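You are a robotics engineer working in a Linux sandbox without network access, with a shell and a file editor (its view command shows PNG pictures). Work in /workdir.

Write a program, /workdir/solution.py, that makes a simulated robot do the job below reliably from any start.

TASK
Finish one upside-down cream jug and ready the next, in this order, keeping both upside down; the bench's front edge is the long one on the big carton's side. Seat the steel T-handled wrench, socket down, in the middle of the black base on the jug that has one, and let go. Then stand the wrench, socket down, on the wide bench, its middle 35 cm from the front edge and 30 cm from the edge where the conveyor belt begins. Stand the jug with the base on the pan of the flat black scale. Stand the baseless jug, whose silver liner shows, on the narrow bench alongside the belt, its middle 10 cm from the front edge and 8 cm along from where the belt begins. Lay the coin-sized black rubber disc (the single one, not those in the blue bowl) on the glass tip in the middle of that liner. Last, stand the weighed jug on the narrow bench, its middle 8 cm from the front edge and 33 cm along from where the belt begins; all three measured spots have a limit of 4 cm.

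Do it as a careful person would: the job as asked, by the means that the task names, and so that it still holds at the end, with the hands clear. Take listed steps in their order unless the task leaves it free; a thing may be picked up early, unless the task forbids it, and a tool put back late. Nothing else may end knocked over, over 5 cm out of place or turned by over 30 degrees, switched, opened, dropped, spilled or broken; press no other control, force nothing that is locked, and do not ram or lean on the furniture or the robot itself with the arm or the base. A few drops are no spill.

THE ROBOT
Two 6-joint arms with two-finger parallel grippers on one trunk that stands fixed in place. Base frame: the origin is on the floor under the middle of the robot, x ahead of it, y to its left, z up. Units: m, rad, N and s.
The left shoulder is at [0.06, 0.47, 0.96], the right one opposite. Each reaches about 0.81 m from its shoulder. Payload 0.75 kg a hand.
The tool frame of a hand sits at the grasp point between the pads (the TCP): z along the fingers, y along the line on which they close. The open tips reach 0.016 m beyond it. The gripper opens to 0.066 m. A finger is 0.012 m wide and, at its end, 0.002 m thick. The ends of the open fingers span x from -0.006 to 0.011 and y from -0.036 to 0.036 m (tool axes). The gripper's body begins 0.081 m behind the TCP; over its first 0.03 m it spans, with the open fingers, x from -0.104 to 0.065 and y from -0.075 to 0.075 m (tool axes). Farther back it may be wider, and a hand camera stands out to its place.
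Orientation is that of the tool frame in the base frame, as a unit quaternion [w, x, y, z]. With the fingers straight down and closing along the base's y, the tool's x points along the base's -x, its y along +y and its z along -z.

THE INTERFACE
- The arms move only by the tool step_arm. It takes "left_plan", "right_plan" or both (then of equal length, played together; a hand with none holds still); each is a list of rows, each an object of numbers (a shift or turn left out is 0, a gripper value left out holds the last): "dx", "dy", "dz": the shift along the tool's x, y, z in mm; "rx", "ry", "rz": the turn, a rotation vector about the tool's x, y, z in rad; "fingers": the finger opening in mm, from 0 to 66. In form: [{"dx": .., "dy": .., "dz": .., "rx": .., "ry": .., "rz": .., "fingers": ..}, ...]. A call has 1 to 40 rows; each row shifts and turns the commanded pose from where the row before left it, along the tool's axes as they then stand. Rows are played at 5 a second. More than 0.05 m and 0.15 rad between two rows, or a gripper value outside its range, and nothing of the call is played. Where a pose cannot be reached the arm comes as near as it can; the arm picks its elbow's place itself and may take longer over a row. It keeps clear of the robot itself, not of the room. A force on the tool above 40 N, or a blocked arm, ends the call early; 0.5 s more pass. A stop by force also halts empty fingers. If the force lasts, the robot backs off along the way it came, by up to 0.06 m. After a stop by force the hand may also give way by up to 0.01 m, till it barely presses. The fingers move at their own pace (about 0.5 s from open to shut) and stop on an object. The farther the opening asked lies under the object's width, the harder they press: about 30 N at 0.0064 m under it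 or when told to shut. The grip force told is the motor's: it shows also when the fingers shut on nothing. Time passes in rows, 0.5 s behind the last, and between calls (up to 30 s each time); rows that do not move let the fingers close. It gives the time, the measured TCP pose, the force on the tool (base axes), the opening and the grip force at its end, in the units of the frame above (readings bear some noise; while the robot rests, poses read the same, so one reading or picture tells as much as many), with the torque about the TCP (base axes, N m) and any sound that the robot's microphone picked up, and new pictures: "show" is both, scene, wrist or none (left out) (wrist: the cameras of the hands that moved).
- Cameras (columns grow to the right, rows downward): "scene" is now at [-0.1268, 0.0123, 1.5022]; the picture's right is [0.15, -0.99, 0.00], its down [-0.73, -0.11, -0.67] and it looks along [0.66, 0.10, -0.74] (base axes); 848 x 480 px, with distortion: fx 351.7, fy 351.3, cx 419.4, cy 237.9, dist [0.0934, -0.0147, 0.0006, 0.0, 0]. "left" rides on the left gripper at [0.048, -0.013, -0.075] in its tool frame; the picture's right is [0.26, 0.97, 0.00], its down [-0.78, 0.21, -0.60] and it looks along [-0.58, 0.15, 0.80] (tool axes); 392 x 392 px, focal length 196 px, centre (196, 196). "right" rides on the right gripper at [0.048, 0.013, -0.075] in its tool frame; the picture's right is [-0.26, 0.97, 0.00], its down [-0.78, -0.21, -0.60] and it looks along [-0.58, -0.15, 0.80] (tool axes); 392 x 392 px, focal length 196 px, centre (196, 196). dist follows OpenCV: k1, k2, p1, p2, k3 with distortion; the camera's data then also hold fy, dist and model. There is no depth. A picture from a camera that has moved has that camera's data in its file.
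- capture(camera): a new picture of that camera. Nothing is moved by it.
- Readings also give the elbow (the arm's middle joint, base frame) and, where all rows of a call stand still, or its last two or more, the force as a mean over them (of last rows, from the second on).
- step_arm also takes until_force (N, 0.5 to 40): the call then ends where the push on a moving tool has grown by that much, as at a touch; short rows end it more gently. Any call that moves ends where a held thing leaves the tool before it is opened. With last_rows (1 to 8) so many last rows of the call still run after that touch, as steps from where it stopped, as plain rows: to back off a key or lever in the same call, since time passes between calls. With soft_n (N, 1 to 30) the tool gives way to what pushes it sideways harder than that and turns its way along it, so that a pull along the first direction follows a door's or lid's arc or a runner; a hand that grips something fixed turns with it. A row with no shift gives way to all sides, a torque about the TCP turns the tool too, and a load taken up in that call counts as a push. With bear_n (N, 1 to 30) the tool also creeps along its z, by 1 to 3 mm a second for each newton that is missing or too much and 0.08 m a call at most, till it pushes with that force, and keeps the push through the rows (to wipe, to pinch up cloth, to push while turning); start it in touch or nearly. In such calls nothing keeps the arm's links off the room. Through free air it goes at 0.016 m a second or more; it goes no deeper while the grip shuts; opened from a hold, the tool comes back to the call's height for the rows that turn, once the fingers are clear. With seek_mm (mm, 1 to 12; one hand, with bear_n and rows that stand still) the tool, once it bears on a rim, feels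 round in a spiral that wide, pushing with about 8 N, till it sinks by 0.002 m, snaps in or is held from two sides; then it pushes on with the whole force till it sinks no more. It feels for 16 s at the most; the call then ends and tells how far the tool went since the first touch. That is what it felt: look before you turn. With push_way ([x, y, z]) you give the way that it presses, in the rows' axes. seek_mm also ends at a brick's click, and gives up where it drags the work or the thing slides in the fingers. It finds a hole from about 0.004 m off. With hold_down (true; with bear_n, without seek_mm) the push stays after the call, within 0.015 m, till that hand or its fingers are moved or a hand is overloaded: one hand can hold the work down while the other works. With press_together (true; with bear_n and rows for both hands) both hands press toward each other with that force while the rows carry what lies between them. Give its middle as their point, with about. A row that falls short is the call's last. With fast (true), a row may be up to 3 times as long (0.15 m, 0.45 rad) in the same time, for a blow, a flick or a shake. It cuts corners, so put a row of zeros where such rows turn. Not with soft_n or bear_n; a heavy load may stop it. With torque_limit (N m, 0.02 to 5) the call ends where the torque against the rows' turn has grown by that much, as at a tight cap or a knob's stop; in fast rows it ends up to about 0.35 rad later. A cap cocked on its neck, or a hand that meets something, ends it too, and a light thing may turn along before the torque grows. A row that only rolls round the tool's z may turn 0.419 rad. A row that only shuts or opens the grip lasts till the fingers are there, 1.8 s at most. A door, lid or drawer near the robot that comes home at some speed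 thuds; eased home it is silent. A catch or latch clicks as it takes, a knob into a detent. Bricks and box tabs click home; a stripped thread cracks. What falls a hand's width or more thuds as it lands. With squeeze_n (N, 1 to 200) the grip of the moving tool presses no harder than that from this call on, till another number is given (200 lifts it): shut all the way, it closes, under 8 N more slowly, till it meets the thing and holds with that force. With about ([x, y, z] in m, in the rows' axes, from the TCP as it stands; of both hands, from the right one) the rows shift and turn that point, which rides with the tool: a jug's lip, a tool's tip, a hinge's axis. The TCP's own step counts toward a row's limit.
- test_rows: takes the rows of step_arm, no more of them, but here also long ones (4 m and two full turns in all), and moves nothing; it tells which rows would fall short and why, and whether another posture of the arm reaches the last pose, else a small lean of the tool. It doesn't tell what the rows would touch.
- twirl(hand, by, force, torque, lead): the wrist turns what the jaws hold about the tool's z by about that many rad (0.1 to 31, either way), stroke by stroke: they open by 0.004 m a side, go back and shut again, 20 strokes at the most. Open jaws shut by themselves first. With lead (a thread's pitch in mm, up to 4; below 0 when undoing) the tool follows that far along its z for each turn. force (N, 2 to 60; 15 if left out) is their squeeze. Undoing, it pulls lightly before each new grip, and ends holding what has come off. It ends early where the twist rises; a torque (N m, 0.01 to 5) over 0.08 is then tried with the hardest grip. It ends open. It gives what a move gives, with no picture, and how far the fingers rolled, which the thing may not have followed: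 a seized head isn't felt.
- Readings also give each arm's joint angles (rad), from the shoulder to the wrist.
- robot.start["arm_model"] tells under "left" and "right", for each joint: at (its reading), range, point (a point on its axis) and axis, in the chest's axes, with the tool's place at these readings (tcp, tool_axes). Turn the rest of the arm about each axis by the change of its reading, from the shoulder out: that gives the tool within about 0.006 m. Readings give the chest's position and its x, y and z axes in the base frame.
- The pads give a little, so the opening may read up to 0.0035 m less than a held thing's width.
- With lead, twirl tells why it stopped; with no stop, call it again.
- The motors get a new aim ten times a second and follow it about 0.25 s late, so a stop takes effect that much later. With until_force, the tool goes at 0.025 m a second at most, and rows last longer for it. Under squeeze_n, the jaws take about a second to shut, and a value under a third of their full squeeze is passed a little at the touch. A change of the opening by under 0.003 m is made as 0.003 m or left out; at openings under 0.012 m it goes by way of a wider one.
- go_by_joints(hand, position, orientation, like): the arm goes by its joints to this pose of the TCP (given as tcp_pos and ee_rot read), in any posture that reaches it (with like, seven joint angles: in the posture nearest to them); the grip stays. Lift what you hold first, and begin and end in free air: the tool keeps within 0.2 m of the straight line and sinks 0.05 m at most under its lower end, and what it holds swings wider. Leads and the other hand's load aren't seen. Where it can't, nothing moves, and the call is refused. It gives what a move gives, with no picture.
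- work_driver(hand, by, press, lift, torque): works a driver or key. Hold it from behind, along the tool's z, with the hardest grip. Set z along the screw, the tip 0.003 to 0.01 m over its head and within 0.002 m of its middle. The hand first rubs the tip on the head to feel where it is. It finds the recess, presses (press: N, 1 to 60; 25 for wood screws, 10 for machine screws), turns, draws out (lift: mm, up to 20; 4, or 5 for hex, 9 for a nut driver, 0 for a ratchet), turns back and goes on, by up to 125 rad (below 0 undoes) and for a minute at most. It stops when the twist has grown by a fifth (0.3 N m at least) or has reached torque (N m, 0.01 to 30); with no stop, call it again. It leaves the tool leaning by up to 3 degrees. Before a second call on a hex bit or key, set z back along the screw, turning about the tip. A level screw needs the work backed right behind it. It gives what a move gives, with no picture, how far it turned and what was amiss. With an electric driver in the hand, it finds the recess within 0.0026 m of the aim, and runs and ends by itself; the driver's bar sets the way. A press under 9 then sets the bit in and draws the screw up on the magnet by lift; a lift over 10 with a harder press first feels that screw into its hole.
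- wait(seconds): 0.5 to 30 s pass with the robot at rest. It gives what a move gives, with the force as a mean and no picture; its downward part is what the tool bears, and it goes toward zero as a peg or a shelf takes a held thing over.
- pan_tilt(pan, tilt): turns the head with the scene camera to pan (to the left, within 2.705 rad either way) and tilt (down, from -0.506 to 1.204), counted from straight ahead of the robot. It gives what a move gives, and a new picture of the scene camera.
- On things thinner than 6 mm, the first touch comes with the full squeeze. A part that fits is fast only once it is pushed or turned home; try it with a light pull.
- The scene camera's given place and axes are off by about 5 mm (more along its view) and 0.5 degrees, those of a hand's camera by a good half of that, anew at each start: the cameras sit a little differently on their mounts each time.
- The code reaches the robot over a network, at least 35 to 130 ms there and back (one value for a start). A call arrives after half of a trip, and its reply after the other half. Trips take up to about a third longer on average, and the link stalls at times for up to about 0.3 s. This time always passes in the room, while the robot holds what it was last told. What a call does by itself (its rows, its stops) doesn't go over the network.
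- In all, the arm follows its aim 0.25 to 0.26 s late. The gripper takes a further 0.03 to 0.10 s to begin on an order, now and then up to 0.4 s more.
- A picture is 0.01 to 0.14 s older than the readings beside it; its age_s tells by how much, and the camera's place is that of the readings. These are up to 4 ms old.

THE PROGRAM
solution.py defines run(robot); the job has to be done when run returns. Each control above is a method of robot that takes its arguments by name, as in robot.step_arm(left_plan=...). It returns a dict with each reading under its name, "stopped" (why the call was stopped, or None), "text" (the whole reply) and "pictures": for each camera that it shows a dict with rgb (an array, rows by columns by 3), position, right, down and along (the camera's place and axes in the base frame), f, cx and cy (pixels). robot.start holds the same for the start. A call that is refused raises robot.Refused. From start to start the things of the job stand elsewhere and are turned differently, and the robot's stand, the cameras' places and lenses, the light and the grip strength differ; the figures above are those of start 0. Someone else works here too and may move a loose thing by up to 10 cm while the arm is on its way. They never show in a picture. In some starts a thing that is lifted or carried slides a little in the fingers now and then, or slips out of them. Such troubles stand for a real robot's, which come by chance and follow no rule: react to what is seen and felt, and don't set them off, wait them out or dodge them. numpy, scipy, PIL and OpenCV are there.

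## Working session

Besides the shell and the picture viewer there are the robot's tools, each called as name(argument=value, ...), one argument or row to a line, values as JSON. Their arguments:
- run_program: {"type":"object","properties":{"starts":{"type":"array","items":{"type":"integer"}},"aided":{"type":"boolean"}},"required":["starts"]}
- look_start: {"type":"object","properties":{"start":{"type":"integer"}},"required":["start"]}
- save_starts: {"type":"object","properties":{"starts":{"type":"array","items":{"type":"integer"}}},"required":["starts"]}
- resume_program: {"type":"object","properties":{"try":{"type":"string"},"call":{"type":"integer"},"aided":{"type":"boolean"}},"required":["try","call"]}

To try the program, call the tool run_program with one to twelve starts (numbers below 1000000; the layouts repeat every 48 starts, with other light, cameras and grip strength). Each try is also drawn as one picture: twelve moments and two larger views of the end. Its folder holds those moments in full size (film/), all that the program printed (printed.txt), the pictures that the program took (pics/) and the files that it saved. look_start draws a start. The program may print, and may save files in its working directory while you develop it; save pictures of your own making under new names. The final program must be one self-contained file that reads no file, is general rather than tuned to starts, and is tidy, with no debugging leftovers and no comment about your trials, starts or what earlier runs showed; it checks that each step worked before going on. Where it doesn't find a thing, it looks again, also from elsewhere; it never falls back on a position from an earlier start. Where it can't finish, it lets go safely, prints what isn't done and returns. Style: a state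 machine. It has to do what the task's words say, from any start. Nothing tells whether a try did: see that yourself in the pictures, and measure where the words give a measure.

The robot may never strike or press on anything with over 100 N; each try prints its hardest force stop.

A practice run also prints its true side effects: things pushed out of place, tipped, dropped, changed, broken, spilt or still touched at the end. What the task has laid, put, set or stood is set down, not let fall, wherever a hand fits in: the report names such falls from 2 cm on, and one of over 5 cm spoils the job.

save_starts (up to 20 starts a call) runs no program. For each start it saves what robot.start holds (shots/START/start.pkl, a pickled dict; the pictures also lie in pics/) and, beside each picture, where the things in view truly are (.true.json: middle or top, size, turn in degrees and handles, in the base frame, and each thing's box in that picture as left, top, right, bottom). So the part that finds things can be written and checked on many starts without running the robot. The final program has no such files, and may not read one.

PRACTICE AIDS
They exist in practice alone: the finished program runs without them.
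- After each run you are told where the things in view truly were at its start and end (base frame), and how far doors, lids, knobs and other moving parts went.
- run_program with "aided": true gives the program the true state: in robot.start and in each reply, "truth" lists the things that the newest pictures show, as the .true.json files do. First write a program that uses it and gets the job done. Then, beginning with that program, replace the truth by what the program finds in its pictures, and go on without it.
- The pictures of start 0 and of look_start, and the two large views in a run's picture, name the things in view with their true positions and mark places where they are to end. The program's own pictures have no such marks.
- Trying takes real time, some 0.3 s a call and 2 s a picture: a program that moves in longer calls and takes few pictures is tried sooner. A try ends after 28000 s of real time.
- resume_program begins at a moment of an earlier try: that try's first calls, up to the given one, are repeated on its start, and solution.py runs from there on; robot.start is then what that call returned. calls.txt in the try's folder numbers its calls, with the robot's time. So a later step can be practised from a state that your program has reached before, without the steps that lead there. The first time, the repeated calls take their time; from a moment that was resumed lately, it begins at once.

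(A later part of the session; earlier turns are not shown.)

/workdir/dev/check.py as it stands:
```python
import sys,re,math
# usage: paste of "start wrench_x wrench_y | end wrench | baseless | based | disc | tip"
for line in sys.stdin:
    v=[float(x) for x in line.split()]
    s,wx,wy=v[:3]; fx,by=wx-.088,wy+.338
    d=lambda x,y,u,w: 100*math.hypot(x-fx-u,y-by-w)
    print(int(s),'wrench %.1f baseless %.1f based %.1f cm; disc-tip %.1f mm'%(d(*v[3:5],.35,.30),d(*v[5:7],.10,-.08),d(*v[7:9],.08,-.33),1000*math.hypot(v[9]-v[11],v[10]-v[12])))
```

run_program(
  starts=[222,223,224,225,226],
  aided=false,
)

```text
start 222: the program ran to its end; ended at 473 s after 255 calls; force stops 0; side effects: none; picture: runs/068_start222/film.png
truly, at the start (base frame, m): socket wrench middle [0.388, -0.238, 0.756], turned -136.0 degrees; jug base middle [0.378, -0.072, 0.96], turned 78.0 degrees; end bench top [0.73, 0.85, 0.72], turned -90.0 degrees; based vacuum jug middle [0.383, -0.048, 0.841], turned 78.0 degrees; baseless vacuum jug middle [0.456, 0.197, 0.841], turned 173.0 degrees; rubber tip guard middle [0.38, -0.16, 0.724], turned -90.0 degrees; glass tip of the liner top [0.481, 0.194, 0.943], turned 53.0 degrees; jug base middle [0.459, -0.4, 0.896], turned -52.0 degrees; jug base middle [0.461, -0.4, 0.878], turned 80.0 degrees; jug lid middle [0.379, -0.069, 0.729], turned to 0.0 degrees (shut 0.0, open 70.0); jug base middle [0.46, -0.4, 0.86], turned -171.0 degrees; jug base middle [0.459, -0.4, 0.842], turned 35.0 degrees
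truly, at the end (base frame, m): socket wrench middle [0.657, 0.39, 0.756], turned -79.0 degrees; jug base middle [0.369, -0.239, 0.96], turned 74.0 degrees; end bench top [0.73, 0.85, 0.72], turned -90.0 degrees; based vacuum jug middle [0.376, -0.215, 0.841], turned 74.0 degrees; kitchen scale pan top [0.55, -0.132, 0.738], turned 0.0 degrees; baseless vacuum jug middle [0.392, 0.017, 0.841], turned 171.0 degrees; rubber tip guard middle [0.416, 0.013, 0.948], turned -104.0 degrees; glass tip of the liner top [0.416, 0.014, 0.943], turned 51.0 degrees; jug base middle [0.459, -0.4, 0.896], turned -52.0 degrees; jug base middle [0.461, -0.4, 0.878], turned 80.0 degrees; jug base middle [0.46, -0.4, 0.86], turned -171.0 degrees; jug base middle [0.459, -0.4, 0.842], turned 35.0 degrees; jug base middle [0.376, -0.522, 0.77], turned 108.0 degrees; jug base middle [0.461, -0.4, 0.824], turned 156.0 degrees; jug base middle [0.384, -0.82, 0.914], turned 148.0 degrees; jug base middle [0.384, -0.82, 0.896], turned 164.0 degrees
truly, parts that move: jug lid turns from 0 (shut) to 70 (open) degrees: 0 at the start, 0 to 0 on the way, 0 at the end; kitchen scale tare button slides from 0 (shut) to 2 (open) mm: -0 at the start, -0 to -0 on the way, -0 at the end; jug lid turns from 0 (shut) to 70 (open) degrees: 0 at the start, 0 to 0 on the way, 0 at the end; jug lid turns from 0 (shut) to 70 (open) degrees: 0 at the start, 0 to 0 on the way, 0 at the end; mains switch turns from 0 (shut) to 90 (open) degrees: 90 at the start, 90 to 90 on the way, 90 at the end; start button slides from 0 (shut) to 4 (open) mm: -0 at the start, -0 to -0 on the way, -0 at the end; stop button slides from 0 (shut) to 4 (open) mm: -0 at the start, -0 to -0 on the way, -0 at the end; jug lid turns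 from 0 (shut) to 70 (open) degrees: 0 at the start, 0 to 0 on the way, 0 at the end
The job is done.

start 223: the program ran to its end; ended at 653 s after 435 calls; force stops 0; side effects: none; picture: runs/068_start223/film.png
truly, at the start (base frame, m): socket wrench middle [0.388, -0.238, 0.756], turned -136.0 degrees; jug base middle [0.378, -0.072, 0.96], turned 78.0 degrees; end bench top [0.73, 0.85, 0.72], turned -90.0 degrees; based vacuum jug middle [0.383, -0.048, 0.841], turned 78.0 degrees; baseless vacuum jug middle [0.522, 0.182, 0.841], turned 0.0 degrees; rubber tip guard middle [0.38, -0.16, 0.724], turned -90.0 degrees; glass tip of the liner top [0.497, 0.182, 0.943], turned -120.0 degrees; jug lid middle [0.379, -0.069, 0.729], turned to 0.0 degrees (shut 0.0, open 70.0); jug base middle [0.459, -0.4, 0.896], turned -52.0 degrees; jug base middle [0.461, -0.4, 0.878], turned 80.0 degrees; jug base middle [0.461, -0.4, 0.86], turned -171.0 degrees; jug base middle [0.46, -0.4, 0.842], turned 35.0 degrees
truly, at the end (base frame, m): socket wrench middle [0.657, 0.401, 0.756], turned -104.0 degrees; jug base middle [0.372, -0.238, 0.96], turned 72.0 degrees; end bench top [0.73, 0.85, 0.72], turned -90.0 degrees; based vacuum jug middle [0.38, -0.214, 0.841], turned 72.0 degrees; kitchen scale pan top [0.55, -0.132, 0.738], turned 0.0 degrees; baseless vacuum jug middle [0.414, 0.025, 0.841], turned 10.0 degrees; rubber tip guard middle [0.389, 0.021, 0.948], turned -104.0 degrees; glass tip of the liner top [0.389, 0.02, 0.943], turned -110.0 degrees; jug base middle [0.459, -0.4, 0.896], turned -52.0 degrees; jug base middle [0.461, -0.4, 0.878], turned 80.0 degrees; jug base middle [0.461, -0.4, 0.86], turned -171.0 degrees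; jug base middle [0.46, -0.4, 0.842], turned 35.0 degrees; jug base middle [0.376, -0.521, 0.77], turned 108.0 degrees; jug base middle [0.384, -0.82, 0.914], turned 148.0 degrees; jug base middle [0.461, -0.4, 0.824], turned 156.0 degrees; jug base middle [0.384, -0.82, 0.896], turned 165.0 degrees
truly, parts that move: jug lid turns from 0 (shut) to 70 (open) degrees: 0 at the start, 0 to 0 on the way, 0 at the end; kitchen scale tare button slides from 0 (shut) to 2 (open) mm: -0 at the start, -0 to -0 on the way, -0 at the end; mains switch turns from 0 (shut) to 90 (open) degrees: 90 at the start, 90 to 90 on the way, 90 at the end; start button slides from 0 (shut) to 4 (open) mm: -0 at the start, -0 to -0 on the way, -0 at the end; stop button slides from 0 (shut) to 4 (open) mm: -0 at the start, -0 to -0 on the way, -0 at the end
The job is done.

start 224: the program ran to its end; ended at 479 s after 257 calls; force stops 0; side effects: none; picture: runs/068_start224/film.png
truly, at the start (base frame, m): socket wrench middle [0.388, -0.238, 0.756], turned -136.0 degrees; jug base middle [0.378, -0.072, 0.96], turned 78.0 degrees; based vacuum jug middle [0.383, -0.048, 0.841], turned 78.0 degrees; baseless vacuum jug middle [0.485, 0.192, 0.841], turned 176.0 degrees; rubber tip guard middle [0.38, -0.16, 0.724], turned -90.0 degrees; glass tip of the liner top [0.51, 0.19, 0.943], turned 56.0 degrees; jug base middle [0.459, -0.4, 0.896], turned -52.0 degrees; jug lid middle [0.379, -0.069, 0.729], turned to 0.0 degrees (shut 0.0, open 70.0); jug base middle [0.461, -0.4, 0.878], turned 80.0 degrees; jug base middle [0.46, -0.4, 0.86], turned -171.0 degrees; jug base middle [0.459, -0.4, 0.842], turned 35.0 degrees
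truly, at the end (base frame, m): socket wrench middle [0.654, 0.402, 0.756], turned -104.0 degrees; jug base middle [0.371, -0.239, 0.96], turned 74.0 degrees; end bench top [0.73, 0.85, 0.72], turned -90.0 degrees; based vacuum jug middle [0.378, -0.215, 0.841], turned 74.0 degrees; kitchen scale pan top [0.55, -0.132, 0.738], turned 0.0 degrees; baseless vacuum jug middle [0.379, 0.014, 0.841], turned 172.0 degrees; rubber tip guard middle [0.404, 0.01, 0.948], turned -44.0 degrees; glass tip of the liner top [0.404, 0.01, 0.943], turned 52.0 degrees; jug base middle [0.459, -0.4, 0.896], turned -52.0 degrees; jug base middle [0.461, -0.4, 0.878], turned 80.0 degrees; jug base middle [0.46, -0.4, 0.86], turned -171.0 degrees; jug base middle [0.459, -0.4, 0.842], turned 35.0 degrees; jug base middle [0.461, -0.4, 0.824], turned 156.0 degrees; jug base middle [0.376, -0.522, 0.77], turned 108.0 degrees; jug base middle [0.384, -0.82, 0.914], turned 148.0 degrees; jug base middle [0.46, -0.4, 0.806], turned 62.0 degrees
truly, parts that move: jug lid turns from 0 (shut) to 70 (open) degrees: 0 at the start, 0 to 0 on the way, 0 at the end; kitchen scale tare button slides from 0 (shut) to 2 (open) mm: -0 at the start, -0 to -0 on the way, -0 at the end; jug lid turns from 0 (shut) to 70 (open) degrees: 0 at the start, 0 to 0 on the way, 0 at the end; jug lid turns from 0 (shut) to 70 (open) degrees: 0 at the start, 0 to 0 on the way, 0 at the end; mains switch turns from 0 (shut) to 90 (open) degrees: 90 at the start, 90 to 90 on the way, 90 at the end; start button slides from 0 (shut) to 4 (open) mm: -0 at the start, -0 to -0 on the way, -0 at the end; stop button slides from 0 (shut) to 4 (open) mm: -0 at the start, -0 to -0 on the way, -0 at the end; jug lid turns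 from 0 (shut) to 70 (open) degrees: 0 at the start, 0 to 0 on the way, 0 at the end
Trouble while laying the disc on the glass tip: the right arm was stopped: stopped in row 4 (right hand): the held thing left the tool; the commanded pose is now the measured one.
The job is done.

start 225: the program ran to its end; ended at 462 s after 262 calls; force stops 0; side effects: none; picture: runs/068_start225/film.png
truly, at the start (base frame, m): socket wrench middle [0.438, -0.238, 0.756], turned -136.0 degrees; jug base middle [0.428, -0.072, 0.96], turned 78.0 degrees; end bench top [0.78, 0.85, 0.72], turned -90.0 degrees; based vacuum jug middle [0.433, -0.048, 0.841], turned 78.0 degrees; baseless vacuum jug middle [0.541, 0.188, 0.841], turned -6.0 degrees; rubber tip guard middle [0.43, -0.16, 0.724], turned -90.0 degrees; glass tip of the liner top [0.516, 0.191, 0.943], turned -126.0 degrees; jug lid middle [0.429, -0.069, 0.729], turned to 0.0 degrees (shut 0.0, open 70.0)
truly, at the end (base frame, m): socket wrench middle [0.716, 0.376, 0.756], turned -90.0 degrees; jug base middle [0.428, -0.241, 0.96], turned 72.0 degrees; end bench top [0.78, 0.85, 0.72], turned -90.0 degrees; based vacuum jug middle [0.436, -0.217, 0.841], turned 72.0 degrees; kitchen scale pan top [0.6, -0.132, 0.738], turned 0.0 degrees; baseless vacuum jug middle [0.462, 0.01, 0.841], turned -20.0 degrees; rubber tip guard middle [0.438, 0.018, 0.948], turned -106.0 degrees; glass tip of the liner top [0.439, 0.019, 0.943], turned -140.0 degrees; jug base middle [0.509, -0.4, 0.896], turned -52.0 degrees; jug base middle [0.511, -0.4, 0.878], turned 80.0 degrees; jug base middle [0.511, -0.4, 0.86], turned -171.0 degrees; jug base middle [0.51, -0.4, 0.842], turned 35.0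 degrees; jug base middle [0.426, -0.521, 0.77], turned 108.0 degrees; jug base middle [0.434, -0.82, 0.914], turned 148.0 degrees; jug base middle [0.511, -0.4, 0.824], turned 156.0 degrees; jug base middle [0.434, -0.82, 0.896], turned 165.0 degrees
truly, parts that move: jug lid turns from 0 (shut) to 70 (open) degrees: 0 at the start, 0 to 0 on the way, 0 at the end; kitchen scale tare button slides from 0 (shut) to 2 (open) mm: -0 at the start, -0 to -0 on the way, -0 at the end; mains switch turns from 0 (shut) to 90 (open) degrees: 90 at the start, 90 to 90 on the way, 90 at the end; start button slides from 0 (shut) to 4 (open) mm: -0 at the start, -0 to -0 on the way, -0 at the end; stop button slides from 0 (shut) to 4 (open) mm: -0 at the start, -0 to -0 on the way, -0 at the end; speed dial turns from -110 (shut) to 110 (open) degrees: 0 at the start, 0 to 0 on the way, 0 at the end; jug lid turns from 0 (shut) to 70 (open) degrees: 0 at the start, 0 to 0 on the way, 0 at the end; jug lid turns from 0 (shut) to 70 (open) degrees: 0 at the start, 0 to 0 on the way, 0 at the end
The job is done.

start 226: the program ran to its end; ended at 226 s after 161 calls; force stops 0; side effects: wrench was dropped, not set down; socket wrench was let fall 6 cm into its place; picture: runs/068_start226/film.png
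truly, at the start (base frame, m): socket wrench middle [0.388, -0.288, 0.756], turned -136.0 degrees; jug base middle [0.378, -0.122, 0.96], turned 78.0 degrees; based vacuum jug middle [0.383, -0.098, 0.841], turned 78.0 degrees; baseless vacuum jug middle [0.522, 0.144, 0.841], turned -3.0 degrees; rubber tip guard middle [0.38, -0.21, 0.724], turned -90.0 degrees; glass tip of the liner top [0.497, 0.145, 0.943], turned -123.0 degrees; jug base middle [0.459, -0.45, 0.896], turned -52.0 degrees; jug base middle [0.461, -0.45, 0.878], turned 80.0 degrees; jug lid middle [0.379, -0.119, 0.729], turned to 0.0 degrees (shut 0.0, open 70.0); jug base middle [0.46, -0.45, 0.86], turned -171.0 degrees; jug base middle [0.459, -0.45, 0.842], turned 35.0 degrees; jug base middle [0.461, -0.45, 0.824], turned 156.0 degrees
truly, at the end (base frame, m): socket wrench middle [0.414, -0.229, 0.76], turned 167.0 degrees; jug base middle [0.377, -0.121, 0.96], turned 78.0 degrees; end bench top [0.73, 0.8, 0.72], turned -90.0 degrees; based vacuum jug middle [0.383, -0.097, 0.841], turned 78.0 degrees; kitchen scale pan top [0.55, -0.182, 0.738], turned 0.0 degrees; baseless vacuum jug middle [0.522, 0.144, 0.841], turned -3.0 degrees; rubber tip guard middle [0.38, -0.21, 0.724], turned -90.0 degrees; glass tip of the liner top [0.497, 0.145, 0.943], turned -123.0 degrees; jug base middle [0.459, -0.45, 0.842], turned 35.0 degrees; jug base middle [0.461, -0.45, 0.824], turned 156.0 degrees; jug base middle [0.46, -0.45, 0.86], turned -171.0 degrees; jug base middle [0.46, -0.45, 0.806], turned 62.0 degrees; jug base middle [0.461, -0.45, 0.878], turned 80.0 degrees; jug base middle [0.46, -0.45, 0.788], turned -36.0 degrees; jug base middle [0.459, -0.45, 0.896], turned -52.0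 degrees; jug base middle [0.459, -0.45, 0.77], turned 9.0 degrees
truly, parts that move: jug lid turns from 0 (shut) to 70 (open) degrees: 0 at the start, 0 to 0 on the way, 0 at the end
Trouble while seating the wrench in the base: the right arm was stopped: stopped in row 8 (right hand): the held thing left the tool; the commanded pose is now the measured one.
Trouble while seating the wrench in the base: the right arm fell short.
Trouble while seating the wrench in the base: the right arm fell short.
Trouble while seating the wrench in the base: the right arm fell short.
Trouble while seating the wrench in the base: the right arm fell short.
Trouble while seating the wrench in the base: the right arm fell short.
Trouble while seating the wrench in the base: the right arm fell short.
Trouble while seating the wrench in the base: the right arm fell short.
Trouble while seating the wrench in the base: the right arm fell short.
Trouble while seating the wrench in the base: the right arm fell short.
Trouble while seating the wrench in the base: the right arm fell short.
Trouble while seating the wrench in the base: the right arm fell short.
Trouble while seating the wrench in the base: the right arm fell short.
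Trouble while seating the wrench in the base: the right arm fell short.
Trouble while seating the wrench in the base: the right arm fell short.
Trouble while seating the wrench in the base: the right arm fell short.
Trouble while seating the wrench in the base: the right arm fell short.
Trouble while seating the wrench in the base: the right arm fell short.
Not done: seating the wrench in the base; standing the wrench on the wide bench; standing the jug with the base on the scale; standing the baseless jug on the narrow bench; laying the disc on the glass tip; standing the weighed jug on the narrow bench; making sure that all still stands.
```

```bash
cd /workdir; cmp solution.py runs/068_start226/solution.py && echo "solution.py is the version last run"; python3 dev/check.py <<'E'
222 .388 -.238 .657 .39 .392 .017 .376 -.215 .416 .013 .416 .014
223 .388 -.238 .657 .401 .414 .025 .38 -.214 .389 .021 .389 .02
224 .388 -.238 .654 .402 .379 .014 .378 -.215 .404 .01 .404 .01
225 .438 -.238 .716 .376 .462 .01 .436 -.217 .438 .018 .439 .019
E
```

```text
solution.py is the version last run
222 wrench 1.2 baseless 0.9 based 1.6 cm; disc-tip 1.0 mm
223 wrench 0.7 baseless 1.5 based 1.6 cm; disc-tip 1.0 mm
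224 wrench 0.4 baseless 2.2 based 1.5 cm; disc-tip 0.0 mm
225 wrench 2.9 baseless 1.6 based 1.4 cm; disc-tip 1.4 mm
```

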